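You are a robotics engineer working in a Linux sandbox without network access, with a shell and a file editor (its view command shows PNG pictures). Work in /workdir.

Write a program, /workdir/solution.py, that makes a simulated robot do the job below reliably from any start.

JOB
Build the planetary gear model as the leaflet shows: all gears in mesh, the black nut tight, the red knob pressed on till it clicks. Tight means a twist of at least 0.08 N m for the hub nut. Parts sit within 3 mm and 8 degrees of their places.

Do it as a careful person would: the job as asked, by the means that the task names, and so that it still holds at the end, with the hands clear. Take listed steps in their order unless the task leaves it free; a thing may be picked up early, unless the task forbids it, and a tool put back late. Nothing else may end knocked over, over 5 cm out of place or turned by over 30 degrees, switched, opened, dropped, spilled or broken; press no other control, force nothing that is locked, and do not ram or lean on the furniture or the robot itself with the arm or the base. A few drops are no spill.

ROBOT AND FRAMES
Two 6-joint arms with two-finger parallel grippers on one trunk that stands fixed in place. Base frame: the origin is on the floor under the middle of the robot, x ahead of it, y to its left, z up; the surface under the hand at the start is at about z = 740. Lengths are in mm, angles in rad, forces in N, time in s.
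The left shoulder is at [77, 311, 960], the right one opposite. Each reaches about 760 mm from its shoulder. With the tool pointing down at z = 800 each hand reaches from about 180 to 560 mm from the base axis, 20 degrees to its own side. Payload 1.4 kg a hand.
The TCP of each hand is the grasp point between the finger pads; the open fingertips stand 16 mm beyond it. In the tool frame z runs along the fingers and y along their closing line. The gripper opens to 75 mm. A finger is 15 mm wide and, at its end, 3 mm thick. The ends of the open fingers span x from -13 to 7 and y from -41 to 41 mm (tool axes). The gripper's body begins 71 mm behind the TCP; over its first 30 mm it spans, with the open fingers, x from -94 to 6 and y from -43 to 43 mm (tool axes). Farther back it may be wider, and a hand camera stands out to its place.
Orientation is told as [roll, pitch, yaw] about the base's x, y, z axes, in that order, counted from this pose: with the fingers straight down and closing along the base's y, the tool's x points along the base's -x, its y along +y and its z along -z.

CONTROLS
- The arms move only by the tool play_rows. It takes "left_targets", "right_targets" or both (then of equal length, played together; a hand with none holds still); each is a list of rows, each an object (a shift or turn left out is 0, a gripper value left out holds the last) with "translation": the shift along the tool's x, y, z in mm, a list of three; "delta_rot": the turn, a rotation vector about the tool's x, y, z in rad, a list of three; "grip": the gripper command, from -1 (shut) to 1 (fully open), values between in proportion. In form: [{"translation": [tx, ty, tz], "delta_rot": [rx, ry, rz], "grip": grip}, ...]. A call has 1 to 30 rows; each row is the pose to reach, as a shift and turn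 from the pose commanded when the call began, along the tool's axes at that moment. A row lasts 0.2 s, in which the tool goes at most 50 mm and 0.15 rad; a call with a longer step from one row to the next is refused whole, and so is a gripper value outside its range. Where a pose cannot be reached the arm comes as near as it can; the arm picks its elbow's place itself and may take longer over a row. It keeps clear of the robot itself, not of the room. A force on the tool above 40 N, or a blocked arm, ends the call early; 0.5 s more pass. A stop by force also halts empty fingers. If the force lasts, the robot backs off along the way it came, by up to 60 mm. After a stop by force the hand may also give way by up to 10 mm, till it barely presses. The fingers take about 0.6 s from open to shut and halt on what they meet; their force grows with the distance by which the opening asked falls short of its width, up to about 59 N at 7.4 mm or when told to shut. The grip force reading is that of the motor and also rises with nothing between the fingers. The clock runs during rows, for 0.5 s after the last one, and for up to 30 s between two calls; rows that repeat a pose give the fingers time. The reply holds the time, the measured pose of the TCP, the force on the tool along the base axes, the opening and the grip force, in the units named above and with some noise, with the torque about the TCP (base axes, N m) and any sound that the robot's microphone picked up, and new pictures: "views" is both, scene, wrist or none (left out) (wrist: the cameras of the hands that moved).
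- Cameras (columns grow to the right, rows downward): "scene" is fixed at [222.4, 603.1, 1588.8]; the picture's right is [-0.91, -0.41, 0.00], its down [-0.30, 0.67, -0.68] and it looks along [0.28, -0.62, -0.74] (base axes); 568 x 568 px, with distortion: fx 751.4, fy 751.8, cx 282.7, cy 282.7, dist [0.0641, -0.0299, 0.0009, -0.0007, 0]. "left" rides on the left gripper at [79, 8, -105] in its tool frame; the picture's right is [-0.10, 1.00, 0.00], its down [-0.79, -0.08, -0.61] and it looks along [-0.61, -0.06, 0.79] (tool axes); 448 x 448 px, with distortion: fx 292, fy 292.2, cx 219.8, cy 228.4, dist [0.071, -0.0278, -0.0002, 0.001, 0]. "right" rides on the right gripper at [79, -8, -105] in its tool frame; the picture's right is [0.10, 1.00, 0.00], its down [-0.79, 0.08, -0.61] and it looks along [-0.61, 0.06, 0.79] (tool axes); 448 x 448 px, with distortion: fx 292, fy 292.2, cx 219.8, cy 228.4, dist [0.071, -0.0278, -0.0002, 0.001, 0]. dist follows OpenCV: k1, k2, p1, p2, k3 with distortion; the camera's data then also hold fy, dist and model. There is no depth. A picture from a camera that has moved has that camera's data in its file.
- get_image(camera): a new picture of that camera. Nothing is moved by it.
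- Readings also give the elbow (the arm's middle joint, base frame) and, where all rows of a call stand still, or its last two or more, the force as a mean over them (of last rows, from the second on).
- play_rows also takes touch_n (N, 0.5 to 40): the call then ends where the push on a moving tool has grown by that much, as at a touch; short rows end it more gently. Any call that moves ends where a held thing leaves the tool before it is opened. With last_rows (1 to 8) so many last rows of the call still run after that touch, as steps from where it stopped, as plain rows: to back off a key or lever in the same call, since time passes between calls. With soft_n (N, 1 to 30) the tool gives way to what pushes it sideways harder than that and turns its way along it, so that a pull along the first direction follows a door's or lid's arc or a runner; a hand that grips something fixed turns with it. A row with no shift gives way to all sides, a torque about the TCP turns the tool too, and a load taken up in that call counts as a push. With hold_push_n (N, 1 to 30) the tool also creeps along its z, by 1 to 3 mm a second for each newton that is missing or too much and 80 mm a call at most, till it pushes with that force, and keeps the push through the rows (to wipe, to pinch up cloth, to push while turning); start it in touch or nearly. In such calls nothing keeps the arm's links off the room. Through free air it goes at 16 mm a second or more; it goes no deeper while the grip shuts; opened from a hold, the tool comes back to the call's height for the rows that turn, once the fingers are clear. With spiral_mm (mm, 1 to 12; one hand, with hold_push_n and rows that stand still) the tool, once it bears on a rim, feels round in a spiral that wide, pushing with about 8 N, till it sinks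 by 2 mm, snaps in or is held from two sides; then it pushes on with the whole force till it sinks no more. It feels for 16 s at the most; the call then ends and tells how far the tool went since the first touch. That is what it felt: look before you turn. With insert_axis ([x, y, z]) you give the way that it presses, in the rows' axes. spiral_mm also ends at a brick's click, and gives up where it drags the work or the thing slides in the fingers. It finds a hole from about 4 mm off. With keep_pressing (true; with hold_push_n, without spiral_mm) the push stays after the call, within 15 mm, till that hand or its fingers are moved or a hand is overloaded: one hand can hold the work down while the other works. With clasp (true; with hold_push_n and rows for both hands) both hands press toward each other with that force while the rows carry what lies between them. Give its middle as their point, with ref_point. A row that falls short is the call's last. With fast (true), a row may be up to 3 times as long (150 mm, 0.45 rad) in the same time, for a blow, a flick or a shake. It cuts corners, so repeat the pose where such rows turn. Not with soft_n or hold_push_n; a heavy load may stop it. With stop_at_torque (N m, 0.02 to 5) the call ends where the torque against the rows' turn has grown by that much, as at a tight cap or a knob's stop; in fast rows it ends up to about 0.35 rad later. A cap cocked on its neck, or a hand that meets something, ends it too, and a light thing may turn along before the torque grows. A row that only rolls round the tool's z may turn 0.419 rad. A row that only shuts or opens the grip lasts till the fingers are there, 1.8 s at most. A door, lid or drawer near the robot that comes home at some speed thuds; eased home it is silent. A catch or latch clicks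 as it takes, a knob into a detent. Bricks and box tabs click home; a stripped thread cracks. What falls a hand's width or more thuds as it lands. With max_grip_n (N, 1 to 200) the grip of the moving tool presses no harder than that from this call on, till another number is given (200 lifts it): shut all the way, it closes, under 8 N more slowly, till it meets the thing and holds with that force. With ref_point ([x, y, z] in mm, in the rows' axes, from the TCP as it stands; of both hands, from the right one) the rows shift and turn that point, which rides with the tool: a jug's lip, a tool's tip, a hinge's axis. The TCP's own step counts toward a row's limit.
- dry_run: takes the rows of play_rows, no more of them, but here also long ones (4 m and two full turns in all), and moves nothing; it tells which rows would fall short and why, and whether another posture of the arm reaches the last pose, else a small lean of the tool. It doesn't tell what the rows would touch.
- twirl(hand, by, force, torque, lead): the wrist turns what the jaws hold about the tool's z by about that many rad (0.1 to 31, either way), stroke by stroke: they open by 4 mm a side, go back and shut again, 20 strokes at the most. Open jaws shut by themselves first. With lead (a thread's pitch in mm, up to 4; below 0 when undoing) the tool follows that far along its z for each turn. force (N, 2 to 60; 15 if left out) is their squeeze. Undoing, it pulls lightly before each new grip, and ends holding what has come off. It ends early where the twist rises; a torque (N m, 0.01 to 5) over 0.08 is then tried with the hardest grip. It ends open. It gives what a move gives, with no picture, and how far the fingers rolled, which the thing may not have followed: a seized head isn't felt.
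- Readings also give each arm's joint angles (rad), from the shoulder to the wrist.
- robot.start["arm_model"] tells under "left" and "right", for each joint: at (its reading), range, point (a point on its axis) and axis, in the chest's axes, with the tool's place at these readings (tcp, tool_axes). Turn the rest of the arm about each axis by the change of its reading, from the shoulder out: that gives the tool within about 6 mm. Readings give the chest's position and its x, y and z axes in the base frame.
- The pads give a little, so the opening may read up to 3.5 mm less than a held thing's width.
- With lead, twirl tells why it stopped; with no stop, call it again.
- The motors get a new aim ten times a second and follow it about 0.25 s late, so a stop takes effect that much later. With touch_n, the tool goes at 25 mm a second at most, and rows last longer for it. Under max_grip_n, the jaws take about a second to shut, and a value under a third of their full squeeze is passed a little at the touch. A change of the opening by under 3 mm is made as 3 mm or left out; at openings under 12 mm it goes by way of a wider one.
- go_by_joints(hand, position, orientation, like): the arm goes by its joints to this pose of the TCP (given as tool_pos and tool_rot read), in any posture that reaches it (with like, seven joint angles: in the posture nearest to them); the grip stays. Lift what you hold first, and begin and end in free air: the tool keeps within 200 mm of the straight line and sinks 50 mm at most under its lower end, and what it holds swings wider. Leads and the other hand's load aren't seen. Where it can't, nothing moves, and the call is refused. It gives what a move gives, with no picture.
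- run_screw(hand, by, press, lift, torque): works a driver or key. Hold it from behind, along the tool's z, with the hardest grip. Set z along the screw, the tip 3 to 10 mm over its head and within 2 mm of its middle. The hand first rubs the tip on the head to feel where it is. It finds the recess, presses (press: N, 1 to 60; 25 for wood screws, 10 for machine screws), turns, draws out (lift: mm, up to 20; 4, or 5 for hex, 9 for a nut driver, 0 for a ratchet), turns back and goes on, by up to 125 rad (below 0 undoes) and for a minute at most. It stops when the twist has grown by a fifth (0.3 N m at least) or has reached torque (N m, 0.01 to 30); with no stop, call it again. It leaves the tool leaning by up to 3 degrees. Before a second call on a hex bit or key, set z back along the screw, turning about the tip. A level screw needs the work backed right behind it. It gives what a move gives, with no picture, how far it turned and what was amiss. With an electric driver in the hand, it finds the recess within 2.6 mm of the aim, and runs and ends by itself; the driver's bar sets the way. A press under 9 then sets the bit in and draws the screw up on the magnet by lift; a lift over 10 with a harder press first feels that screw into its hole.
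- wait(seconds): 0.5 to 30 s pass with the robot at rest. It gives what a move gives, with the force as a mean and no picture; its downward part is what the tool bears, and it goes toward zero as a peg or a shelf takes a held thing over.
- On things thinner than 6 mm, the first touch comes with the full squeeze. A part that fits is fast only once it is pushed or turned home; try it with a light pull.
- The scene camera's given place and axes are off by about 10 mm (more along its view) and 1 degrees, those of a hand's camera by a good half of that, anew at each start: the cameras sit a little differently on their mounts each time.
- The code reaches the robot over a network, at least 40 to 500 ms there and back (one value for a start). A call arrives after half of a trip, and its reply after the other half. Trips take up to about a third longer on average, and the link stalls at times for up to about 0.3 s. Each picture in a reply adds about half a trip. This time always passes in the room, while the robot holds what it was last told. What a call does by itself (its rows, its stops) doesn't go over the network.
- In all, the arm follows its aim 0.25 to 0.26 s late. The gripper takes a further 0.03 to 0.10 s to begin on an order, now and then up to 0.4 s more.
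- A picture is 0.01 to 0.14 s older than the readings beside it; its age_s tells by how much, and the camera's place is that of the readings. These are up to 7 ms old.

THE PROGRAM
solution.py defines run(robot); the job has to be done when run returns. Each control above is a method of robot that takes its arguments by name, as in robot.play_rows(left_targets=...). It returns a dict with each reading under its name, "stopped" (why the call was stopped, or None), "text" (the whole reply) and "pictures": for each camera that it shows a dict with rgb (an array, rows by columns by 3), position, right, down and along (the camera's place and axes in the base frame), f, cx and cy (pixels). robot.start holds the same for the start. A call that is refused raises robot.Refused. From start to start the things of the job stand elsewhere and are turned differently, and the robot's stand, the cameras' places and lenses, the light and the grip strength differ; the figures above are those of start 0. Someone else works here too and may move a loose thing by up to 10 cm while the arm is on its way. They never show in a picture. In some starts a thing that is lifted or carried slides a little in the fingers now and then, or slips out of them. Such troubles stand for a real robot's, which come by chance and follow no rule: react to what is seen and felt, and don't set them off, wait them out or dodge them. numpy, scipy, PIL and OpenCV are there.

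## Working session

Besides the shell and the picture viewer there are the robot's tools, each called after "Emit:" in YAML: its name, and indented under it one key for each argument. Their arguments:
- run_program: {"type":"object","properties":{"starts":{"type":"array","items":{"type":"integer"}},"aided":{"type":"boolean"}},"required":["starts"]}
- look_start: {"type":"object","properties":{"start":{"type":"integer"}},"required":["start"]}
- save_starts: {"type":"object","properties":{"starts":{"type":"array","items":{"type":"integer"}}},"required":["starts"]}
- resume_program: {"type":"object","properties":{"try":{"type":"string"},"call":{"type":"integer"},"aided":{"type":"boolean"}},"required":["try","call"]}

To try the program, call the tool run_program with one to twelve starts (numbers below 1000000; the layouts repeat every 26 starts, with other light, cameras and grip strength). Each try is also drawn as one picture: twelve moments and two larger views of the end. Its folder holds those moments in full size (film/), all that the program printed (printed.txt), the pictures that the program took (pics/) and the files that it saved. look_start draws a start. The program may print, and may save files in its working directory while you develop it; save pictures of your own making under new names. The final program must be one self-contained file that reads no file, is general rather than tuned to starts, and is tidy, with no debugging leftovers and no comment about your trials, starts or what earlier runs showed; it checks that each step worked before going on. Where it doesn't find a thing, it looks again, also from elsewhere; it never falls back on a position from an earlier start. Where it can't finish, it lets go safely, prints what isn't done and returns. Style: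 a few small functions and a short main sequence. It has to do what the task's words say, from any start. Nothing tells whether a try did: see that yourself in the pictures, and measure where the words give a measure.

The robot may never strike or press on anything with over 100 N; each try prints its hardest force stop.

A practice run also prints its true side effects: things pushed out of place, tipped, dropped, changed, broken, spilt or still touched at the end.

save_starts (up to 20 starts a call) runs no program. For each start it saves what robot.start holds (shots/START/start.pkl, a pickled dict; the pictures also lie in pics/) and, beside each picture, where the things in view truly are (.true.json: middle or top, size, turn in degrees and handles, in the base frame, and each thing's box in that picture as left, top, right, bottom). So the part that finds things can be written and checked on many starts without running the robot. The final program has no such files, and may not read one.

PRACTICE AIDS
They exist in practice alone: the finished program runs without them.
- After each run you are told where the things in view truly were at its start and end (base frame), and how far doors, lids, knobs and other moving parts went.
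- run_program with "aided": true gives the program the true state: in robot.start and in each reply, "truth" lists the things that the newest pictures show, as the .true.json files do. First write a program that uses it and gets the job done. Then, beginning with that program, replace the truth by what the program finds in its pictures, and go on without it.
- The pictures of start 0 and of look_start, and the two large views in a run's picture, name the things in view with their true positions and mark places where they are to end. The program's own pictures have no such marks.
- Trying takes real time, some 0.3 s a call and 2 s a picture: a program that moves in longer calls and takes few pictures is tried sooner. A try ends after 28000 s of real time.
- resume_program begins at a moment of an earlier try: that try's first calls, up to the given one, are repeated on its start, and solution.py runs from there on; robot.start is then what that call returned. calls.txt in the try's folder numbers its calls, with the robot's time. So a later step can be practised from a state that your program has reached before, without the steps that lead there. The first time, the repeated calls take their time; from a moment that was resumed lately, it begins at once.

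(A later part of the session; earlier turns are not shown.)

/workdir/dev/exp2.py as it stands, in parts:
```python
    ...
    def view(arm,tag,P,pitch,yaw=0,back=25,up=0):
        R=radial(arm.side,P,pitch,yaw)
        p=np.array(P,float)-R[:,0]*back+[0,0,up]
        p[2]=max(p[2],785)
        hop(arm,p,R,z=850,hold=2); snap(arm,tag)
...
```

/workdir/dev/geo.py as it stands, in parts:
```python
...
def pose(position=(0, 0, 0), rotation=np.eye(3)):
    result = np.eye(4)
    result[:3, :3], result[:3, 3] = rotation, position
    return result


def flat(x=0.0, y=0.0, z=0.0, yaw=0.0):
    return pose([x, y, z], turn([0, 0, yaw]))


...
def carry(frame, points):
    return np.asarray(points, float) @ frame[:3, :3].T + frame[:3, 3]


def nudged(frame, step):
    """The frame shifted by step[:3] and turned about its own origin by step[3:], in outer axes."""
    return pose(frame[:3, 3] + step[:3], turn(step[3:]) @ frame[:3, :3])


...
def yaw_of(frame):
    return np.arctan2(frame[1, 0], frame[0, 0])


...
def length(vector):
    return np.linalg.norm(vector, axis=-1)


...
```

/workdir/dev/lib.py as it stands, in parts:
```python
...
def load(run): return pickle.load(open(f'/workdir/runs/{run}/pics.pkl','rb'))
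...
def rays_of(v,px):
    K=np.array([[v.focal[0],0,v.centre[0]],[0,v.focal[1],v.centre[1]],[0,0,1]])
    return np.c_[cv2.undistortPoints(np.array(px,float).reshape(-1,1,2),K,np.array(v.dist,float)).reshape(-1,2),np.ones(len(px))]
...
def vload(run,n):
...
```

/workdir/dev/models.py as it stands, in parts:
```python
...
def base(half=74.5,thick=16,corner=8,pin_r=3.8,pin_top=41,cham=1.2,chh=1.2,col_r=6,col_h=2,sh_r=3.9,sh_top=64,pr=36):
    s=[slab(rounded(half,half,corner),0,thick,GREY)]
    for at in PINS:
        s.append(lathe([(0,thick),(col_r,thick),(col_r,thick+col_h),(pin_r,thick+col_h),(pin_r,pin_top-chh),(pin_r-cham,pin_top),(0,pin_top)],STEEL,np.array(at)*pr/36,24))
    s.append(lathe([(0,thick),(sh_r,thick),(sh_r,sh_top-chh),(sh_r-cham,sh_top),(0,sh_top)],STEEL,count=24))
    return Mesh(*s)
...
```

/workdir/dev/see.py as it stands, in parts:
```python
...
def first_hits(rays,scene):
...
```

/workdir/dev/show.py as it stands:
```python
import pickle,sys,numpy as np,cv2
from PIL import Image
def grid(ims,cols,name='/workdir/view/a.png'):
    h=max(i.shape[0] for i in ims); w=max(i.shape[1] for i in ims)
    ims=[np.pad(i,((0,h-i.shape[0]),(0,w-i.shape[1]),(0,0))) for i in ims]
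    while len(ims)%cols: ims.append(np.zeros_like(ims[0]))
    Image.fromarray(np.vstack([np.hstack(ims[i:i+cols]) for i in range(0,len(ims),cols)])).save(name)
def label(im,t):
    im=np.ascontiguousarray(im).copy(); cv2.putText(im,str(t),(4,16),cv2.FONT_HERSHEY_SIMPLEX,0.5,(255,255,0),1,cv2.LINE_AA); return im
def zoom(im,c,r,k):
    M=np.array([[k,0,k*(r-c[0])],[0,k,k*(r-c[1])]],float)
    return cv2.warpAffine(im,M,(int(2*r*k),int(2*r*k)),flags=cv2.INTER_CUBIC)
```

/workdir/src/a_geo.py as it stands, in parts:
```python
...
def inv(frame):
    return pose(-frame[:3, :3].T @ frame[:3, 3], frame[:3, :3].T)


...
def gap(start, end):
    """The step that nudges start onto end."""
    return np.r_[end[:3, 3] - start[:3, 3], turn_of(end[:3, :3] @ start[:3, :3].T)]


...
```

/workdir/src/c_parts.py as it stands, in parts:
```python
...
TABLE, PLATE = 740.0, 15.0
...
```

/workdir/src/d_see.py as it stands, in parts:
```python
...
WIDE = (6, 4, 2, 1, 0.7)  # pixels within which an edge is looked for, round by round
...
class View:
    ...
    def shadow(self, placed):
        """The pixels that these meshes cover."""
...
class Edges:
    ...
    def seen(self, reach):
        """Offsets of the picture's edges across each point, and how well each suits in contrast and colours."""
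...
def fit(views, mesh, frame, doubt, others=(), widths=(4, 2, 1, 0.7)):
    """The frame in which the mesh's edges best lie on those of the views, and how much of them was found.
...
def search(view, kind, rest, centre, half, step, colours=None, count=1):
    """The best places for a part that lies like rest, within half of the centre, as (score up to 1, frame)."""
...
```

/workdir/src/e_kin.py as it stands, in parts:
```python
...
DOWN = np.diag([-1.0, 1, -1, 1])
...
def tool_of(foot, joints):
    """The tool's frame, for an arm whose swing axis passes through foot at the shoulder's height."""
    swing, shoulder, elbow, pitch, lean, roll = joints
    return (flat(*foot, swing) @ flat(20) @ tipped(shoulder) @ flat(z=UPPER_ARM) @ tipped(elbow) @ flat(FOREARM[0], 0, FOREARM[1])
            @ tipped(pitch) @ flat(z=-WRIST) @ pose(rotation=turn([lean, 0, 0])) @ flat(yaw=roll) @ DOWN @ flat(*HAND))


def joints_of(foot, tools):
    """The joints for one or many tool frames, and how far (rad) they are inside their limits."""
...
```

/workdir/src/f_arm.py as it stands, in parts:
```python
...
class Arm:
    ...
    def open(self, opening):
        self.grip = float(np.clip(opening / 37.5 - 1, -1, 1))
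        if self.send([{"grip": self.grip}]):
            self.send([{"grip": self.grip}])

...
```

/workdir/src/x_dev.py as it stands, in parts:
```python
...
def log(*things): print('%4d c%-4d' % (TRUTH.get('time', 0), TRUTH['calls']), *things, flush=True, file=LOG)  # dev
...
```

```bash
cd /workdir/dev; python - <<'EOF'
import pickle,numpy as np
np.set_printoptions(linewidth=220,suppress=True)
for name,side,x,f,J in pickle.load(open('cal4.pkl','rb')):
    print(name,side[0],np.round(x[:6]*[20,20,20,100,100,100]).astype(int),np.round(x[15:]*20).astype(int).reshape(7,3).tolist())
EOF
```

```text
022_start10 l [ -7  -2  -2 -50  46  25] [[-8, -4, 0], [2, 1, 0], [-2, 1, -1], [-2, 1, -2], [0, 1, -1], [0, -3, 1], [0, 1, 1]]
022_start13 l [  5  -1   1  10 -16 -18] [[4, 3, -2], [13, 0, -2], [-5, 0, -7], [-6, 0, -2], [1, 0, 0], [1, -2, 0], [1, 0, 0]]
022_start17 r [ 18  -1  -1 -39 -61  42] [[-3, 4, 0], [-5, 1, 0], [0, 1, 1], [0, 1, -1], [0, 1, -6], [0, -3, 3], [1, 0, 3]]
022_start17 l [-12  -2   0 -18  21  68] [[0, 4, -1], [27, 0, -1], [-8, 0, -10], [-11, 0, -7], [0, 0, 2], [0, -1, 0], [-1, 0, 0]]
022_start22 l [ -3  -1  -1 -19  16 -52] [[-4, -2, -2], [2, 0, -2], [-2, 0, 2], [-1, 0, 0], [0, 0, 1], [0, 0, -1], [0, 0, -1]]
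022_start5 r [ -1   1   1  35  -3 -24] [[11, -2, -2], [-1, 0, -2], [1, 0, 0], [1, 0, 1], [-1, 0, 3], [-1, 0, 0], [1, 0, 0]]
022_start5 l [-5  5  3 78 14 21] [[19, -1, -2], [8, 0, -2], [6, 0, -7], [0, 0, -1], [-2, 0, 15], [-2, -1, -2], [-3, 3, -2]]
022_start8 l [-12   3   2  42  26 -34] [[16, 0, 3], [-2, 1, 3], [5, 1, -5], [2, 1, -1], [0, 1, -1], [0, -6, 2], [1, 2, 2]]
022_start8 r [  3   0   0 -39 -24  23] [[-1, -2, 7], [-3, 2, 7], [1, 2, 2], [0, 2, -6], [-2, 2, -8], [-2, 1, 2], [1, -1, 2]]
024_start10 l [ -3  -2  -1 -49  47  22] [[-8, -2, -1], [2, 0, -1], [-2, 0, 0], [-2, 0, -2], [1, 0, 1], [1, -3, 0], [0, 1, 0]]
024_start11 l [-44  -3  -2 -43   2 -15] [[-9, 4, -3], [9, 5, -3], [-3, 5, -1], [-6, 5, -1], [1, 5, 4], [1, 0, -1], [0, 5, -1]]
024_start15 l [ -1   0   1   5   0 -33] [[4, 1, -1], [5, 0, -1], [-4, 0, -1], [-1, 0, -3], [1, 0, 2], [1, -3, 0], [0, 1, 0]]
024_start17 l [  6  -1   1 -18  29  66] [[0, 3, 1], [19, -1, 1], [-9, -1, -9], [-7, -1, -8], [0, -1, -4], [0, -8, 2], [0, 0, 2]]
024_start20 l [   9   -3   -2 -111   -2  -37] [[-24, 11, 2], [5, -3, 2], [-2, -3, 9], [0, -3, -7], [-1, -3, -5], [-1, 1, 0], [-1, -1, 0]]
024_start23 l [ -3  -1  -1  -9  16 -50] [[1, 0, -1], [-8, 0, -1], [0, 0, 0], [4, 0, 3], [2, 0, -2], [2, -1, 1], [1, 0, 1]]
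024_start8 r [  8  -2  -1 -39 -22  28] [[-5, -1, -1], [8, 0, -1], [-2, 0, 0], [-4, 0, -2], [-2, 0, 2], [-2, 1, 0], [0, 0, 0]]
025_start26 r [  4  -1  -1  -3 -11   6] [[2, 0, -3], [-3, 0, -3], [-2, 0, 4], [0, 0, 2], [1, 0, 1], [1, 2, -1], [0, 0, -1]]
025_start26 l [ 16   0   0  -2 -46   2] [[0, 4, 1], [2, 0, 1], [2, 0, -2], [1, 0, 0], [-1, 0, 0], [-1, -1, 0], [1, 0, 0]]
025_start27 r [-10  -4  -3  72  14 -21] [[22, -7, -22], [0, 2, -22], [-1, 2, 5], [-22, 2, 24], [1, 2, 4], [1, 0, 0], [0, 1, 0]]
025_start28 l [  4  -2  -1 -37  16 -71] [[-7, -2, -2], [21, 0, -2], [-6, 0, -4], [-11, 0, -6], [-1, 0, 2], [-1, -3, 0], [-1, 0, 0]]
025_start28 r [-24  -2  -2  -7   6  55] [[-2, 6, -6], [-3, 1, -6], [0, 1, 4], [-6, 1, 7], [1, 1, -4], [1, 3, 1], [-2, -2, 1]]
025_start29 l [  3  -1  -1 -25  -5  82] [[-4, 5, 0], [1, 0, 0], [0, 0, -1], [1, 0, -1], [0, 0, 1], [0, -1, 0], [1, 0, 0]]
025_start29 r [  3   1   1  18 -26  92] [[7, 4, 0], [0, 0, 0], [0, 0, 0], [1, 0, -2], [-1, 0, -1], [-1, 2, 1], [1, 0, 1]]
025_start30 l [  7  -1  -1 -18 -31  40] [[0, 6, -1], [-2, 0, -1], [0, 0, 0], [0, 0, 1], [0, 0, -1], [0, -2, 0], [1, 1, 0]]
025_start30 r [ -6  -2   0 -22  18  48] [[0, -4, 1], [7, 1, 1], [-6, 1, -5], [-3, 1, -2], [0, 1, -5], [0, 3, -1], [0, 2, -1]]
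025_start31 r [ -3   1   1  34  -2 -20] [[11, -2, -2], [-1, 0, -2], [1, 0, 0], [1, 0, 2], [-1, 0, 2], [-1, 1, 0], [1, -1, 0]]
025_start31 l [12  3  2 81 16 24] [[8, -8, -12], [16, 2, -12], [2, 2, -10], [-8, 2, 0], [1, 2, 19], [1, -4, 3], [3, 3, 3]]
025_start34 l [ -7   2   2  47  25 -33] [[15, -2, -1], [-3, 1, -1], [1, 1, -1], [2, 1, 1], [0, 1, -2], [0, -6, 2], [1, 1, 2]]
025_start34 r [  0  -1  -2 -40 -24  12] [[-5, 2, 0], [-13, 0, 0], [3, 0, 4], [4, 0, 3], [0, 0, -1], [0, 2, 0], [0, 1, 0]]
025_start35 l [-2  2  2 39  7 13] [[18, 3, -1], [-5, 0, -1], [0, 0, -1], [2, 0, -2], [0, 0, 0], [0, -6, 2], [2, 1, 2]]
025_start35 r [  7   2   2  25 -11 -10] [[11, -4, 2], [-1, -1, 2], [2, -1, -2], [2, -1, -3], [0, -1, 3], [0, 4, 0], [0, 0, 0]]
025_start36 l [ -7  -2  -2 -51  46  18] [[-9, -5, -1], [6, 1, -1], [-2, 1, -2], [-5, 1, -2], [-1, 1, -3], [-1, -2, 1], [1, 0, 1]]
025_start37 l [ -4  -1  -1 -47  -4 -22] [[-7, 4, 2], [3, -1, 2], [-1, -1, -2], [-1, -1, -3], [1, -1, -4], [1, 2, 2], [1, 0, 2]]
```

```bash
cd /workdir/dev; cat > t9.py <<'EOF'
from lib import *
D=pickle.load(open('cal5.pkl','rb'))
FOOT={'left':np.array([60,300,960.]),'right':np.array([60,-300,960.])}
for name,d in D.items():
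    n=int(name[9:])
    if n in (28,32,33): continue
    st=pickle.load(open('../shots/%d/start.pkl'%(n if os.path.exists('../shots/%d'%n) else n%26),'rb'))
    for side in d['mounts']:
        S=[s for s in d['sights'] if s[0]==side]; O=[o for o in d['obs'] if o[0]==side]
        if len(S)<4 or len(O)<6: continue
        j0=joints_of(FOOT[side],pose(st[side+'_tool_pos'],Rotation.from_euler('xyz',st[side+'_tool_rot']).as_matrix())@DOWN)[0]
        c=np.array(d['base']['centre'],float); M=d['fm'][side]
        y0=yaw_of(tool_of(FOOT[side],S[0][1])@M@S[0][2])
        def res(x):
            off=x[:6]*[.01,.01,.01,.1,.1,.1]; m=nudged(np.eye(4),x[6:12]*[.5,.5,.5,.01,.01,.01])@M; foot=FOOT[side]+x[12:15]*30
            pl=flat(c[0]+.4*x[15],c[1]+.4*x[16],TABLE,y0+.2*x[17])
            a=np.ravel([gap(pl,tool_of(foot,j+off)@m@s)*[1.5,1.5,1.5,300,300,300] for _,j,s in S])
            b=np.ravel([carry(tool_of(foot,j+off)@m,p)-t for _,_,j,p,t in O])*min(1,np.sqrt(12/len(O)))
            return np.r_[x,a,b]
        r=least_squares(res,np.zeros(18),loss='soft_l1',f_scale=2,max_nfev=20); off=r.x[:6]*[.01,.01,.01,.1,.1,.1]
        disp=(tool_of(FOOT[side],j0+off)-tool_of(FOOT[side],j0))[:3,3]
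        print(name,side[0],np.round(off*1000),'foot',(r.x[12:15]*30).round(1),'-disp0',-disp.round(1),'sum',(r.x[12:15]*30+disp).round(1),'mrot',(r.x[9:12]*10).round(),'sight %.2f obs %.2f'%(np.sqrt(np.mean(r.fun[18:18+6*len(S)]**2)),np.percentile(np.abs(r.fun[18+6*len(S):]),80)),flush=True)
EOF
time python t9.py
```

```text
022_start10 l [ -9.  -8.   7. -54.  45.  26.] foot [-9.4 -3.3 -0.4] -disp0 [-6.2 -9.6 -0.1] sum [-3.3  6.3 -0.3] mrot [-5. -3. -3.] sight 1.48 obs 0.45
022_start13 l [  5. -10.  -2.  20. -19. -11.] foot [ 3.9  1.4 -7.4] -disp0 [ 4.4 -0.2 -4.4] sum [-0.5  1.6 -3. ] mrot [-5. -6.  5.] sight 0.99 obs 0.75
022_start17 r [ 17.  -1.   9. -48. -61.  39.] foot [-6.1  4.2  3.3] -disp0 [-10.2   4.1   4. ] sum [ 4.   0.  -0.7] mrot [-4. -9. -5.] sight 2.29 obs 1.19
022_start17 l [ -9. -26.  13. -11.  24.  57.] foot [-0.5  1.1 -8.7] -disp0 [ 1.7  1.4 -3.5] sum [-2.2 -0.3 -5.2] mrot [ 8. -2. -5.] sight 1.72 obs 1.00
022_start22 l [ -4.  -3.   9. -27.  15. -53.] foot [-2.1 -2.6  1.6] -disp0 [-4.6 -2.6  2.2] sum [ 2.5 -0.1 -0.6] mrot [ 3. -8.  3.] sight 0.78 obs 0.52
022_start5 r [  1.   4.  -2.  38.  -1. -26.] foot [10.4 -1.7 -1.3] -disp0 [ 8.3  0.3 -1.5] sum [ 2.1 -2.1  0.2] mrot [1. 3. 2.] sight 0.77 obs 0.78
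022_start5 l [-8.  4. -4. 91. 13. 17.] foot [23.1 -0.1 -4.3] -disp0 [18.8  8.1 -5.3] sum [ 4.3 -8.3  1. ] mrot [ -4.   2. -10.] sight 1.35 obs 1.51
022_start8 l [ -8.   4.  -9.  52.  21. -39.] foot [12.7 -0.8 -3. ] -disp0 [ 9.7  0.9 -3.9] sum [ 3.  -1.7  0.9] mrot [ 1.  4. -2.] sight 1.59 obs 1.40
022_start8 r [ -1.   7.   2. -43. -25.  30.] foot [-7.1  5.2  6.2] -disp0 [-10.7   3.9   3.8] sum [3.6 1.3 2.4] mrot [-3. -9. -5.] sight 0.67 obs 0.68
024_start10 l [ -8.  -1.  13. -65.  44.  19.] foot [-9.  -2.5  4.1] -disp0 [ -7.9 -10.8   3.4] sum [-1.2  8.3  0.7] mrot [-3. -1. -6.] sight 1.33 obs 2.03
024_start11 l [ -6. -10.   4. -41.   2.  -9.] foot [-8.1 -0.2 -2.3] -disp0 [-8.1 -3.3 -0.3] sum [-0.   3.1 -2. ] mrot [ -4. -11.  -2.] sight 1.32 obs 1.57
024_start23 l [ -3.  -4.  -2.  -5.  14. -50.] foot [-0.6 -1.9 -1.3] -disp0 [-2.  -3.  -0.8] sum [ 1.5  1.2 -0.5] mrot [ 2. -3.  5.] sight 0.52 obs 0.48
024_start8 r [  5.   4.  -1. -41. -21.  20.] foot [-6.6  0.8  3.7] -disp0 [-10.2   1.2   2.4] sum [ 3.6 -0.4  1.4] mrot [ 1. -4. -8.] sight 1.50 obs 0.85
025_start26 r [ 4. -5.  7. -7. -8.  2.] foot [ 2.6 -0.4 -0.1] -disp0 [0.2 0.2 0.3] sum [ 2.4 -0.6 -0.4] mrot [ 4.  1. -0.] sight 0.59 obs 0.81
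025_start26 l [ 13.   2.  -8.   6. -47.   3.] foot [ 1.2  3.7 -2.2] -disp0 [ 1.2  4.  -2.5] sum [-0.1 -0.4  0.3] mrot [ 1. -0.  3.] sight 0.63 obs 0.56
025_start27 r [ -6.  14. -81. 138.  15. -37.] foot [ 11.3  -5.7 -17. ] -disp0 [ 12.1  -0.  -19.8] sum [-0.8 -5.7  2.8] mrot [-2. -8. -4.] sight 1.83 obs 1.07
025_start29 l [ -0.  -3.   2. -25.  -7.  88.] foot [-4.   4.1 -0.3] -disp0 [-5.3  6.4  0.3] sum [ 1.4 -2.3 -0.6] mrot [-5. 10.  1.] sight 0.79 obs 0.60
025_start29 r [  7.   3.   4.  14. -24.  86.] foot [6.7 4.1 0.9] -disp0 [1.6 8.2 1.8] sum [ 5.1 -4.2 -0.9] mrot [ 0. -3. -5.] sight 0.78 obs 0.77
025_start30 l [  6.  -5.  -0. -14. -35.  44.] foot [-1.9  6.1 -1.7] -disp0 [-2.4  6.7 -1.3] sum [ 0.4 -0.7 -0.3] mrot [-0. -7.  0.] sight 0.62 obs 0.80
025_start30 r [ -4. -18.   0.  -7.  23.  44.] foot [-0.6 -1.1 -6.7] -disp0 [ 0.  -1.  -5.8] sum [-0.7 -0.1 -0.9] mrot [-4.  5. -8.] sight 0.83 obs 0.98
025_start31 r [ -1.   3.  -3.  38.  -1. -14.] foot [10.1 -1.1 -1.8] -disp0 [ 8.2  1.3 -1.8] sum [ 1.9 -2.4  0. ] mrot [-5. -3.  3.] sight 0.95 obs 1.20
025_start31 l [-6.  5.  4. 81. 13. 24.] foot [24.1  0.3 -2.3] -disp0 [18.7  8.2 -3. ] sum [ 5.4 -7.9  0.7] mrot [ 5. -1.  4.] sight 1.48 obs 1.44
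025_start34 l [ -4.   2.  -4.  50.  18. -36.] foot [13.2 -1.6 -3.2] -disp0 [10.7  0.9 -3.4] sum [ 2.5 -2.4  0.2] mrot [-3.  7.  6.] sight 1.61 obs 0.84
025_start34 r [  0.   1.  -1. -40. -22.  14.] foot [-8.6  3.6  2.3] -disp0 [-10.5   2.4   1.7] sum [1.9 1.2 0.7] mrot [-1. -5. -5.] sight 1.12 obs 1.34
025_start35 l [-3. -6. 12. 38.  1. 20.] foot [14.2  3.2 -3.1] -disp0 [10.5  6.9 -0.8] sum [ 3.7 -3.7 -2.3] mrot [-1.  3.  6.] sight 1.01 obs 1.12
025_start35 r [  5.  -2.   9.  22.  -8. -11.] foot [10.8 -3.2  0.5] -disp0 [7.8 0.1 0.5] sum [ 3.1 -3.3  0.1] mrot [ 7.  0. -5.] sight 1.03 obs 0.42
025_start36 l [ -8.  -5.  -0. -50.  45.  17.] foot [-9.9 -4.1 -0.4] -disp0 [ -6.6 -10.7  -1.1] sum [-3.3  6.7  0.7] mrot [-1.  2. -3.] sight 1.25 obs 0.47
025_start37 l [ -6.   1.   2. -55.  -3. -20.] foot [-9.1  3.6  1.6] -disp0 [-12.5  -5.2   2.3] sum [ 3.4  8.7 -0.6] mrot [-3.  8. -1.] sight 1.22 obs 0.86
real	0m24.989s
user	0m24.852s
sys	0m0.096s
```

```bash
cd /workdir/dev; cat > t8.py <<'EOF'
from lib import *
D=pickle.load(open('cal5.pkl','rb'))
FOOT={'left':np.array([60,300,960.]),'right':np.array([60,-300,960.])}
Z=np.zeros(3); J0=joints_of(Z,flat(300,0,-60)@DOWN)[0]
def cal(d,sig_off,sig_m,sig_foot,sig_tcp,ref=0):
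    S=d['sights']; sides=['right','left']; sig=np.r_[sig_off,sig_m,sig_foot]
    g=tool_of(FOOT[S[0][0]],S[0][1])@d['fm'][S[0][0]]@S[0][2]
    def un(x):
        o={}
        for s,p in zip(sides,x[:30].reshape(2,15)*sig): o[s]=(p[:6],nudged(np.eye(4),p[6:12])@d['fm'][s],FOOT[s]+p[12:]-ref*(tool_of(Z,J0+p[:6])[:3,3]-[300,0,-60]))
        return o,flat(*g[:2,3]+30*x[30:32],TABLE,yaw_of(g)+.2*x[32])
    T0=[tool_of(FOOT[s],j) for s,j,_ in S]
    def parts(x):
        o,pl=un(x); T=[tool_of(o[s][2],j+o[s][0]) for s,j,_ in S]
        return np.array([gap(pl,t@o[s][1]@m) for t,(s,j,m) in zip(T,S)])*[1.5,1.5,1.5,300,300,300],np.array([(t-t0)[:3,3] for t,t0 in zip(T,T0)])
    def res(x):
        a,b=parts(x); a=a/(1+(a/2)**2)**.25
        return np.r_[x,a.ravel()*W,b.ravel()/sig_tcp]
    r=least_squares(res,np.zeros(33),max_nfev=25); o,pl=un(r.x); a,b=parts(r.x)
    return o,pl,a,b,r.x
V={'B':([.015,.01,.01,.03,.03,.04],[.5,.5,.5,.01,.01,.01],[15,15,3],16),
   'E':([.008,.007,.007,.045,.03,.045],[.5,.5,.5,.007,.007,.007],[3,3,2],1e5,1),
   'F':([.008,.007,.007,.045,.03,.045],[.5,.5,.5,.007,.007,.007],[3,3,2],1e5,1),
   'G':([.005,.005,.005,.045,.03,.045],[.5,.5,.5,.007,.007,.007],[2,2,2],1e5,1)}
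tot={k:[] for k in V}
for name,d in D.items():
    if name.startswith('024') and name[9:] in('10','17','8'): continue
    if len(d['sights'])<6: continue
    for k,v in V.items():
        W=0.6 if k in 'FG' else 1
        o,pl,a,b,x=cal(d,*v); line=''
        for s in 'right','left':
            O=[q for q in d['obs'] if q[0]==s]
            if len(O)<4: continue
            e=np.array([carry(tool_of(o[s][2],j+o[s][0])@o[s][1],p)-t for _,_,j,p,t in O]); m=np.median(e,0)
            sp=np.percentile(length(e-m),85); tcp=inv(o[s][1])[:3,3]-inv(d['fm'][s])[:3,3]
            line+=' | %s n%d med %s spread %.1f tcp %.1f foot %s'%(s[0],sum(q[0]==s for q in d['sights']),m.round(),sp,length(tcp),(o[s][2]-FOOT[s]).round())
            if name[9:] not in('28','32','33'): tot[k].append([length(m[:2]),abs(m[2]),sp,length(tcp),np.percentile(abs(a),70)/1.5])
        if k in 'F': print(name,k,'mis %.2f disp %.0f maxx %.1f'%(np.percentile(abs(a),70)/1.5,length(b).max(),abs(x[:30]).max()),line,flush=True)
for k in V: print(k,np.mean(tot[k],0),np.max(tot[k],0))
EOF
time python t8.py
```

```text
022_start10 F mis 1.05 disp 23 maxx 1.8  | l n7 med [-3.  5. -2.] spread 3.5 tcp 0.1 foot [-14.  -6.   1.]
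022_start13 F mis 0.54 disp 5 maxx 1.1  | l n6 med [-1.  1.  2.] spread 4.0 tcp 0.3 foot [ 3.  2. -1.]
022_start17 F mis 0.63 disp 9 maxx 2.0  | r n7 med [ 1. -1. -0.] spread 5.5 tcp 0.3 foot [-10.   9.   2.] | l n7 med [-3.  3. -6.] spread 2.5 tcp 0.3 foot [-5.  2. -0.]
022_start22 F mis 0.66 disp 8 maxx 1.1  | l n6 med [-2.  1. -1.] spread 2.3 tcp 0.1 foot [-5. -3.  2.]
022_start5 F mis 0.50 disp 26 maxx 1.9  | r n7 med [1. 1. 2.] spread 3.2 tcp 0.3 foot [11.  1. -1.] | l n6 med [-3. -0. -3.] spread 1.7 tcp 0.1 foot [19. -1. -6.]
022_start8 F mis 0.69 disp 12 maxx 1.1  | r n4 med [-1.  0.  2.] spread 2.1 tcp 0.2 foot [-9.  5.  2.] | l n6 med [-2. -1.  0.] spread 3.7 tcp 0.2 foot [11. -4. -3.]
024_start11 F mis 0.51 disp 11 maxx 1.5  | l n6 med [-2.  3. -1.] spread 3.5 tcp 0.2 foot [-11.   0.   1.]
024_start15 F mis 0.73 disp 10 maxx 2.4  | l n7 med [-4.  1. -4.] spread 1.2 tcp 0.1 foot [ 1. -1.  0.]
024_start20 F mis 0.69 disp 29 maxx 2.7  | l n6 med [-16.  -2.   3.] spread 8.6 tcp 0.1 foot [-29.  -1.   4.]
024_start23 F mis 0.54 disp 11 maxx 1.5  | l n6 med [-1. -0.  0.] spread 2.3 tcp 0.1 foot [-2. -4. -0.]
025_start26 F mis 0.41 disp 3 maxx 1.5  | r n4 med [-4.  0.  1.] spread 1.9 tcp 0.0 foot [-2.  2.  1.] | l n4 med [-2.  0.  0.] spread 1.8 tcp 0.0 foot [ 1.  6. -1.]
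025_start27 F mis 0.51 disp 14 maxx 1.4  | r n5 med [1. 2. 3.] spread 7.8 tcp 0.2 foot [17. -3. -2.]
025_start28 F mis 1.66 disp 43 maxx 8.3  | r n7 med [-4. 25.  1.] spread 4.2 tcp 0.4 foot [-8. 27.  1.] | l n7 med [  2. -26.  -4.] spread 2.6 tcp 0.5 foot [-13. -35.   1.]
025_start29 F mis 0.52 disp 7 maxx 1.9  | r n6 med [-2.  1.  0.] spread 2.3 tcp 0.3 foot [4. 7. 1.] | l n7 med [-2.  2. -0.] spread 2.1 tcp 0.2 foot [-5.  4.  1.]
025_start30 F mis 0.34 disp 6 maxx 1.1  | r n4 med [-4. -3. -0.] spread 2.9 tcp 0.1 foot [-6. -2.  1.] | l n5 med [-2.  1.  0.] spread 1.9 tcp 0.2 foot [-5.  8. -0.]
025_start31 F mis 0.65 disp 27 maxx 1.7  | r n7 med [ 0. -0.  2.] spread 3.0 tcp 0.2 foot [10. -1. -2.] | l n5 med [-2.  1. -4.] spread 1.9 tcp 0.2 foot [19. -0. -3.]
025_start32 F mis 0.88 disp 9 maxx 1.0  | l n5 med [ 6. -1. -7.] spread 212.6 tcp 0.0 foot [12.  0. -3.]
025_start33 F mis 12.90 disp 29 maxx 4.9  | l n6 med [ 13. -62.  -2.] spread 28.0 tcp 0.3 foot [ 4. -2.  1.]
025_start34 F mis 0.62 disp 14 maxx 1.1  | r n6 med [-1. -1.  2.] spread 2.3 tcp 0.2 foot [-10.   5.   1.] | l n5 med [-1. -1.  1.] spread 2.4 tcp 0.2 foot [11. -5. -2.]
025_start35 F mis 0.65 disp 12 maxx 0.9  | r n6 med [-2.  1. -1.] spread 1.8 tcp 0.1 foot [7. 2. 0.] | l n5 med [-1. -0.  0.] spread 3.3 tcp 0.1 foot [10.  0. -2.]
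025_start36 F mis 0.59 disp 22 maxx 2.1  | l n5 med [-3.  3. -2.] spread 2.2 tcp 0.2 foot [-15.  -6.   0.]
025_start37 F mis 0.50 disp 12 maxx 1.0  | r n7 med [-2.  0.  0.] spread 1.4 tcp 0.2 foot [ 7.  1. -3.] | l n4 med [-2. -2.  0.] spread 2.7 tcp 0.1 foot [-12.   0.   1.]
B [6.21 1.5  3.16 0.31 0.56] [17.58  6.26  8.98  0.55  0.96]
E [3.07 1.49 3.03 0.32 0.56] [16.27  6.28  8.38  0.56  0.96]
F [2.97 1.47 2.96 0.17 0.58] [16.01  6.13  8.59  0.29  1.05]
G [2.95 1.46 2.91 0.17 0.6 ] [15.84  6.09  8.64  0.29  1.03]
real	1m57.878s
user	1m57.799s
sys	0m0.052s
```

```bash
cd /workdir/dev; cat > t10.py <<'EOF'
from lib import *
import re,collections
K={k.name:k for k in globals().values() if isinstance(k,Kind)}
def share(view,kind,frame,others):
    px=np.argwhere(view.shadow([(kind.mesh,frame)]))
    if len(px)<10: return -1,0
    px=px[::max(1,len(px)//600)]
    rays=rays_of(view,px[:,::-1]); loc=inv(view.pose)
    d0,_,p0=first_hits(rays,[(kind.mesh,loc@frame)]); d1=first_hits(rays,[(m,loc@f) for m,f in [*others,*view.blockers]])[0]
    ok=(d0<d1)&(p0==kind.colours[-1]); c=view.colours[px[ok,0],px[ok,1]]
    return (c==kind.colours[-1]).mean() if ok.sum() else -1,ok.sum()
P=collections.defaultdict(list);N=collections.defaultdict(list)
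for run in sorted(glob.glob('../runs/02[25]_start*')):
    name=run.split('/')[-1]; seen=set(); prev=None
    f=run+'/log.txt'
    if not os.path.exists(f): continue
    L=open(f).read().split('\n'); job=''
    for i,l in enumerate(L):
        m=re.search(r'checkpoint the (\w+) put on',l)
        if 'checkpoint' in l: job=m and m[1]
        m=re.search(r'settle (\d+) (\w+) \[(.*?)\] (\S+)',l)
        if not m or m[2]!=job: continue
        n=int(m[1]); kind=K[m[2]]
        if not os.path.exists(run+'/v%03d.pkl'%(n+1)): continue
        v=vload(name,n); w=vload(name,n+1)
        idx=[j for j,(p,s) in enumerate(zip(w.parts,w.d['seats'])) if s is not None and p.kind is kind and j not in seen]
        if not idx: continue
        j=idx[0]; seen.add(j); base=w.parts[0]; seat=w.d['seats'][j]
        oth=[base.placed]+[p.placed for k,(p,s) in enumerate(zip(w.parts,w.d['seats'])) if s is not None and k!=j]
        s=share(v,kind,base.frame@seat,oth); P[kind.name].append((round(s[0],2),float(m[4]),name[4:],n))
        if prev:
            pv,pb,po=prev; fr,su=fit([pv],kind.mesh,pb@seat,[.4,.4,3,.02,.02,.15],po,WIDE[1:]); N[kind.name].append((round(share(pv,kind,fr,po)[0],2),round(su,2)))
        prev=v,base.frame,oth+[w.parts[j].placed]
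for k in P: print(k,len(P[k]),'POS',sorted(P[k])[:5],'\n    NEG',sorted(N[k])[-4:],'max sup',max(n[1] for n in N[k]))
EOF
time python t10.py
```

```text
bearing 33 POS [(0.1, 0.29, 'start28', 73), (0.36, 0.63, 'start27', 59), (0.8, 0.42, 'start33', 57), (0.92, 0.58, 'start31', 34), (0.96, 0.44, 'start27', 47)] 
    NEG [(0.15, 0.28), (0.16, 0.17), (0.18, 0.25), (0.25, 0.19)] max sup 0.33
planet 27 POS [(0.68, 0.34, 'start36', 88), (0.7, 0.35, 'start27', 75), (0.7, 0.43, 'start31', 93), (0.71, 0.44, 'start36', 80), (0.72, 0.39, 'start29', 69)] 
    NEG [(0.0, 0.07), (0.0, 0.08), (0.0, 0.09), (0.0, 0.1)] max sup 0.1
sun 8 POS [(0.86, 0.49, 'start31', 102), (0.87, 0.52, 'start30', 99), (0.87, 0.52, 'start37', 129), (0.87, 0.53, 'start35', 103), (0.88, 0.51, 'start28', 278)] 
    NEG [(0.0, 0.06), (0.0, 0.06), (0.0, 0.07), (0.0, 0.08)] max sup 0.08
ring 8 POS [(0.83, 0.52, 'start29', 118), (0.87, 0.57, 'start30', 114), (0.89, 0.52, 'start26', 126), (0.9, 0.56, 'start31', 113), (0.95, 0.54, 'start28', 288)] 
    NEG [(0.0, 0.03), (0.0, 0.03), (0.0, 0.04), (0.0, 0.04)] max sup 0.04
keeper 7 POS [(0.75, 0.65, 'start34', 130), (0.82, 0.61, 'start26', 139), (0.86, 0.61, 'start29', 131), (0.86, 0.65, 'start37', 152), (0.88, 0.61, 'start28', 299)] 
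    NEG [(0.0, 0.12), (0.0, 0.12), (0.0, 0.12), (0.0, 0.13)] max sup 0.13
crank 7 POS [(0.84, 0.6, 'start28', 308), (0.88, 0.58, 'start26', 154), (0.89, 0.58, 'start29', 144), (0.94, 0.58, 'start30', 133), (0.95, 0.57, 'start37', 165)] 
    NEG [(0.0, 0.1), (0.0, 0.1), (0.0, 0.11), (0.0, 0.13)] max sup 0.13
nut 7 POS [(0.79, 0.58, 'start30', 143), (0.89, 0.52, 'start37', 175), (0.9, 0.58, 'start35', 152), (0.91, 0.56, 'start34', 152), (0.92, 0.39, 'start29', 151)] 
    NEG [(0.09, 0.11), (0.09, 0.13), (0.11, 0.12), (0.23, 0.14)] max sup 0.17
knob 1 POS [(0.06, 0.14, 'start37', 226)] 
    NEG [(0.0, 0.05)] max sup 0.05
real	0m24.134s
user	0m22.691s
sys	0m1.210s
```

```bash
cd /workdir/runs; for s in 26 29; do echo == $s; awk '/checkpoint the ring/,/checkpoint the keeper/' 025_start$s/log.txt | grep -v "land\|robot" | cut -c1-200; done
```

```text
== 26
 762 c377  checkpoint the ring put on
 762 c377  plan ring right final cost 0.33 tilt 0.00 rolls [-0.3, -0.1]
 774 c382    notice ring ['0.58', '0.58']
 774 c382    noticed 116 ring [ 524.1 -307.1  748.4] [-3.2  0.7 -0.6] TRUE-me [ 4.9  2.1 -1.4] foot [740.0, 755.0] tilt 0 yaw -88.0
 774 c382  plan ring right final cost 0.14 tilt 0.01 rolls [-0.2, -0.1]
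 778 c385    notice ring ['0.57', '0.57']
 778 c385    noticed 117 ring [ 524.7 -306.9  748. ] [ 0.6  0.2 -0.4] TRUE-me [ 4.3  1.9 -1. ] foot [740.0, 755.0] tilt 0 yaw -88.0
 785 c387     sink [ 2.1 -0.7  0.5] [-0.2 -0.4  0.1]
 788 c388     sink [-1.3  0.4 -3.3] [-0.3  0.2  0.1]
 791 c389     sink [-0.8  0.8 -0.8] [-0.1  0.   0.1]
 792 c390     shut 12.7 13.4
 801 c395    hold 118 [ 0.1 -0.5  0.7  0.1  0.   0.1] 0.53
 801 c395    base 118 [ 0.7  0.1  0.  -0.  -0.   0.1] 0.49
 804 c397    hold 119 [-0. -0. -0.  0. -0. -0.] 0.54
 804 c397    base 119 [-0.7 -0.2  0.4 -0.   0.   0.1] 0.44
 809 c399    hold 120 [ 0.   0.   0.1 -0.   0.  -0. ] 0.52
 809 c399    base 120 [-0.2  0.2 -0.   0.  -0.  -0.1] 0.40
 809 c399     press 0.1 [ 1.3 -1.4 13.9  0.   0.3  0.1] TRUE-me [ 2.6  2.9 -0.9] foot [767.0, 784.0] tilt 0 yaw -30.0
 816 c401    hold 121 [-0.2 -0.1 -0.2 -0.5  0.8 -3. ] 0.47
 816 c401    base 121 [-1.  -1.1  0.6 -0.   0.   0. ] 0.40
 816 c401     press 0.25 [ 2.3 -1.4  0.9 -0.5  0.   1.7] TRUE-me [ 3.6  3.9 -1.6] foot [755.0, 771.0] tilt 0 yaw -29.0
 823 c403    hold 122 [-0.1 -0.1 -0.   0.5  0.4  0.1] 0.48
 823 c403    base 122 [ 0.   0.4 -0.1  0.   0.   0.1] 0.40
 823 c403     press 0.45 [ 2.5 -1.1  0.3 -0.5  0.2 -1.8] TRUE-me [ 3.3  3.3 -1.8] foot [754.0, 770.0] tilt 1 yaw -32.0
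 823 c404    hold 123 [-0.   0.   0.   0.  -0.1  0.1] 0.48
 823 c404    base 123 [-0.   0.1  0.   0.  -0.  -0.2] 0.38
 823 c404     centre [ 2.5 -1.2  0.3 -0.5  0.1 -1.4] TRUE-me [ 3.5  3.4 -1.8] foot [754.0, 770.0] tilt 1 yaw -32.0
 827 c406    hold 124 [-0.   0.  -0.1 -0.2 -0.1  0.3] 0.48
 827 c406    base 124 [ 0.6  0.5  0.2 -0.  -0.   0.2] 0.41
 827 c406     centre [ 2.7 -1.  -0.2  0.2 -0.2 -1.2] TRUE-me [ 2.7  2.7 -1.5] foot [754.0, 769.0] tilt 0 yaw -32.0
 831 c408    hold 125 [-0.  -0.   0.2  0.6 -0.3  0.2] 0.49
 831 c408    base 125 [-0.1 -0.2 -0.6 -0.  -0.  -0. ] 0.41
 831 c408     centre [ 2.7 -1.1  0.4 -0.4 -0.6 -1.1] TRUE-me [ 2.8  2.9 -1.7] foot [754.0, 771.0] tilt 1 yaw -32.0
 839 c413    base 126 [ 0.5 -0.1 -0.5  0.  -0.  -0.1] 0.45
 839 c413    settle 126 ring [ 2.6 -1.8  2.2 -0.7 -0.8 -1. ] 0.52 TRUE-me [ 2.4  3.7 -2. ] foot [754.0, 772.0] tilt 1 yaw -31.0
 855 c420    base 127 [ 1.3 -1.3 -0.3 -0.  -0.  -0. ] 0.55
 855 c420    settle 127 ring [ 2.5  0.2  2.6 -0.8 -1.1 -1. ] 0.48 TRUE-me [ 1.3  3.  -2.1] foot [754.0, 772.0] tilt 1 yaw -31.0
 855 c420    base 128 [-1.1 -0.1 -0.3 -0.   0.   0.1] 0.58
 855 c420    settle 128 ring [ 2.4 -0.   2.5 -0.9 -1.1 -1.1] 0.48 TRUE-me [ 2.4  3.2 -1.7] foot [754.0, 772.0] tilt 1 yaw -31.0
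 855 c420  plan ring left final cost 0.10 tilt 0.00 rolls [0.2, 0.2]
 870 c424     sink [-0.8  1.  -0.9] [0.  0.3 0.1]
 871 c425     shut 12.4 13.4
 871 c426    hold 129 [-1.3  0.2  2.2  0.6 -0.9  0.3] 0.45
 871 c426    base 129 [-0.5  0.4  0.7 -0.  -0.  -0.1] 0.57
 871 c426     press 0.1 [ 2.4  0.5  1.  -0.8 -0.5 -1.4] TRUE-me [ 2.9  2.3 -1.9] foot [754.0, 771.0] tilt 1 yaw -32.0
 878 c428    hold 130 [-0.1  0.   0.2 -0.  -0.4 -2.3] 0.47
 878 c428    base 130 [-0.1  0.5 -0.1  0.   0.   0.1] 0.62
 878 c428     press 0.25 [ 2.3  0.4  0.1 -0.  -0.3  0.6] TRUE-me [ 3.1  2.1 -0.9] foot [754.0, 770.0] tilt 0 yaw -30.0
 885 c430    hold 131 [ 0.   0.   0.  -0.2 -0.1 -0.4] 0.46
 885 c430    base 131 [-0.3 -0.3 -0.2 -0.  -0.  -0.1] 0.59
 885 c430     press 0.45 [ 2.3  0.6  0.3 -0.2 -0.4 -0.7] TRUE-me [ 3.4  2.2 -0.8] foot [754.0, 770.0] tilt 0 yaw -31.0
 890 c433  checkpoint the ring put on
 890 c434    base 132 [ 0.2  1.4 -0.1  0.1 -0.   0.1] 0.60
 890 c434    settle 132 ring [ 2.2  0.5  1.  -0.2  0.  -0.5] 0.52 TRUE-me [ 3.2  0.9 -1.4] foot [754.0, 770.0] tilt 0 yaw -31.0
 890 c434  checkpoint the keeper put on
== 29
 664 c339  checkpoint the ring put on
 664 c339  plan ring right final cost 0.54 tilt 0.00 rolls [-1.6, 0.0]
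 678 c345    notice ring ['0.53', '0.53']
 678 c345    noticed 106 ring [ 609.6 -188.9  748.4] [-2.  -1.5  0.9] TRUE-me [ 3.4 12.9 -1.4] foot [740.0, 755.0] tilt 0 yaw 17.0
 678 c345  plan ring right final cost 0.36 tilt 0.00 rolls [-1.3, -0.1]
 682 c348    notice ring ['0.52', '0.52']
 682 c348    noticed 107 ring [ 609.5 -188.9  747.9] [-0.1 -0.  -0.5] TRUE-me [ 3.5 12.9 -0.9] foot [740.0, 755.0] tilt 0 yaw 17.0
 689 c350     sink [-0.2  0.2 -0.7] [-0.  -0.   0.1]
 690 c351     shut 12.6 13.4
 700 c356    hold 108 [-0.3  0.1  0.5  0.2 -0.1 -0. ] 0.51
 700 c356    base 108 [ 2.   1.  -1.3 -0.  -0.   0.2] 0.42
 704 c358    hold 109 [-0.   0.   0.   0.1 -0.1 -0. ] 0.50
 704 c358    base 109 [-1.  -1.   1.4 -0.   0.  -0.1] 0.41
 708 c360    hold 110 [-0.  -0.   0.  -0.1 -0.  -0.1] 0.49
 708 c360    base 110 [ 0.2 -0.1 -0.9  0.  -0.   0. ] 0.40
 708 c360     press 0.1 [ 0.4  0.8 14.2  0.   0.1  0. ] TRUE-me [1.  8.2 0.2] foot [768.0, 784.0] tilt 0 yaw 122.0
 715 c362    hold 111 [-0.1 -0.1 -0.2 -0.3  0.8 -2.3] 0.50
 715 c362    base 111 [-0.3 -0.1  0.5  0.  -0.  -0. ] 0.41
 715 c362     press 0.25 [-1.6  1.3 11.6 -0.2  1.1  0.9] TRUE-me [ 1.1  8.8 -0.7] foot [764.0, 782.0] tilt 1 yaw 123.0
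 722 c364    hold 112 [-0.1 -0.1 -0.4  0.3  1.8 -1.1] 0.43
 722 c364    base 112 [-0.6 -0.9  0.7  0.   0.   0. ] 0.40
 722 c364     press 0.45 [-1.6  1.1  1.6 -1.1  1.3  0.1] TRUE-me [ 1.6  9.8 -0.4] foot [754.0, 773.0] tilt 2 yaw 122.0
 729 c366    hold 113 [-0.6  0.   0.1  0.2  0.2  0.5] 0.44
 729 c366    base 113 [ 0.   0.2  0.2 -0.   0.  -0. ] 0.42
 729 c366     press 0.7 [-1.8  1.3  0.1 -0.2  0.5 -1.3] TRUE-me [ 2.   9.5 -1.1] foot [754.0, 770.0] tilt 1 yaw 121.0
 736 c368    hold 114 [-0.4  0.  -0.1  0.1 -0.5  0.8] 0.44
 736 c368    base 114 [ 0.2  0.  -0.2  0.  -0.   0.1] 0.40
 736 c368     press 1 [-1.9  1.4 -0.  -0.   0.1 -2.1] TRUE-me [ 1.9  9.5 -0.8] foot [754.0, 770.0] tilt 0 yaw 120.0
 736 c369    hold 115 [ 0.  0. -0.  0.  0.  0.] 0.45
 736 c369    base 115 [ 0.2 -0.   0.1 -0.   0.  -0.1] 0.42
 736 c369     centre [-1.8  1.4 -0.  -0.   0.1 -2. ] TRUE-me [ 1.7  9.5 -0.8] foot [754.0, 770.0] tilt 0 yaw 120.0
 740 c371    hold 116 [-0.  -0.   0.   0.2 -0.1  0.1] 0.44
 740 c371    base 116 [ 0.2  0.5 -0.2  0.  -0.   0. ] 0.39
 740 c371     centre [-1.7  1.3  2.4 -0.1  0.  -1.2] TRUE-me [ 1.4  9.  -1. ] foot [756.0, 772.0] tilt 0 yaw 121.0
 744 c373    hold 117 [-0.   0.   0.1  0.1 -0.1  0.1] 0.45
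 744 c373    base 117 [ 0.1 -0.  -0.3 -0.  -0.  -0. ] 0.40
 744 c373     centre [-1.7  1.3  5.2 -0.1  0.2 -0.6] TRUE-me [ 1.2  9.1 -0.6] foot [759.0, 775.0] tilt 0 yaw 122.0
 752 c378    base 118 [ 0.2  1.6 -0.6 -0.  -0.1  0.1] 0.38
 752 c378    settle 118 ring [-2.4 -0.6  6.9 -0.1  0.4 -0.6] 0.52 TRUE-me [ 1.7  9.3 -1.6] foot [759.0, 775.0] tilt 0 yaw 122.0
 768 c385    base 119 [ 0.4 -2.7  1.3 -0.   0.  -0.2] 0.58
 768 c385    settle 119 ring [-2.   2.8  6.9 -0.4  0.2 -0.5] 0.49 TRUE-me [ 0.9  8.5 -3. ] foot [759.0, 775.0] tilt 0 yaw 122.0
 768 c385    base 120 [-1.2  0.4 -0.5 -0.   0.   0. ] 0.55
 768 c385    settle 120 ring [-2.2  2.6  6.8 -0.2  0.3 -0.4] 0.49 TRUE-me [ 2.3  8.4 -2.4] foot [759.0, 775.0] tilt 0 yaw 122.0
 768 c385  plan ring left final cost 0.10 tilt 0.00 rolls [0.2, 0.2]
 781 c389     sink [-1.8  0.8 -2.2] [-0.   0.2  0. ]
 782 c390     shut 12.0 13.4
 782 c391    hold 121 [ 4.7  0.4  2.9  0.3  1.4 -1.7] 0.46
 782 c391    base 121 [-0.2  0.   0.8  0.1 -0.  -0. ] 0.56
 782 c391     press 0.1 [-2.   2.9  4.3  0.3  1.5  1.3] TRUE-me [ 2.1  8.1 -1.7] foot [756.0, 776.0] tilt 2 yaw 124.0
 789 c393    hold 122 [ 0.2  0.1  0.1  0.4 -1.1 -1.9] 0.44
 789 c393    base 122 [-0.3  0.2 -0.6 -0.   0.   0. ] 0.60
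 789 c393     press 0.25 [-2.   3.   0.  -0.3  0.   0.4] TRUE-me [ 2.6  7.7 -0.9] foot [754.0, 769.0] tilt 0 yaw 123.0
 795 c395    hold 123 [ 0.1  0.  -0.   0.4 -0.6 -0.1] 0.44
 795 c395    base 123 [ 0.1  0.   0.1 -0.  -0.   0. ] 0.59
 795 c395     press 0.45 [-2.3  3.1 -0.  -0.2 -0.1 -1.3] TRUE-me [ 2.8  7.6 -1. ] foot [754.0, 769.0] tilt 0 yaw 121.0
 800 c398  checkpoint the ring put on
 800 c399    base 124 [-1.2  0.1 -0.9  0.   0.  -0.2] 0.59
 800 c399    settle 124 ring [-2.2  3.1  1.  -0.1  0.3  9. ] 0.51 TRUE-me [ 3.8  7.5 -1.1] foot [754.0, 769.0] tilt 0 yaw 121.0
 800 c399  checkpoint the keeper put on
```

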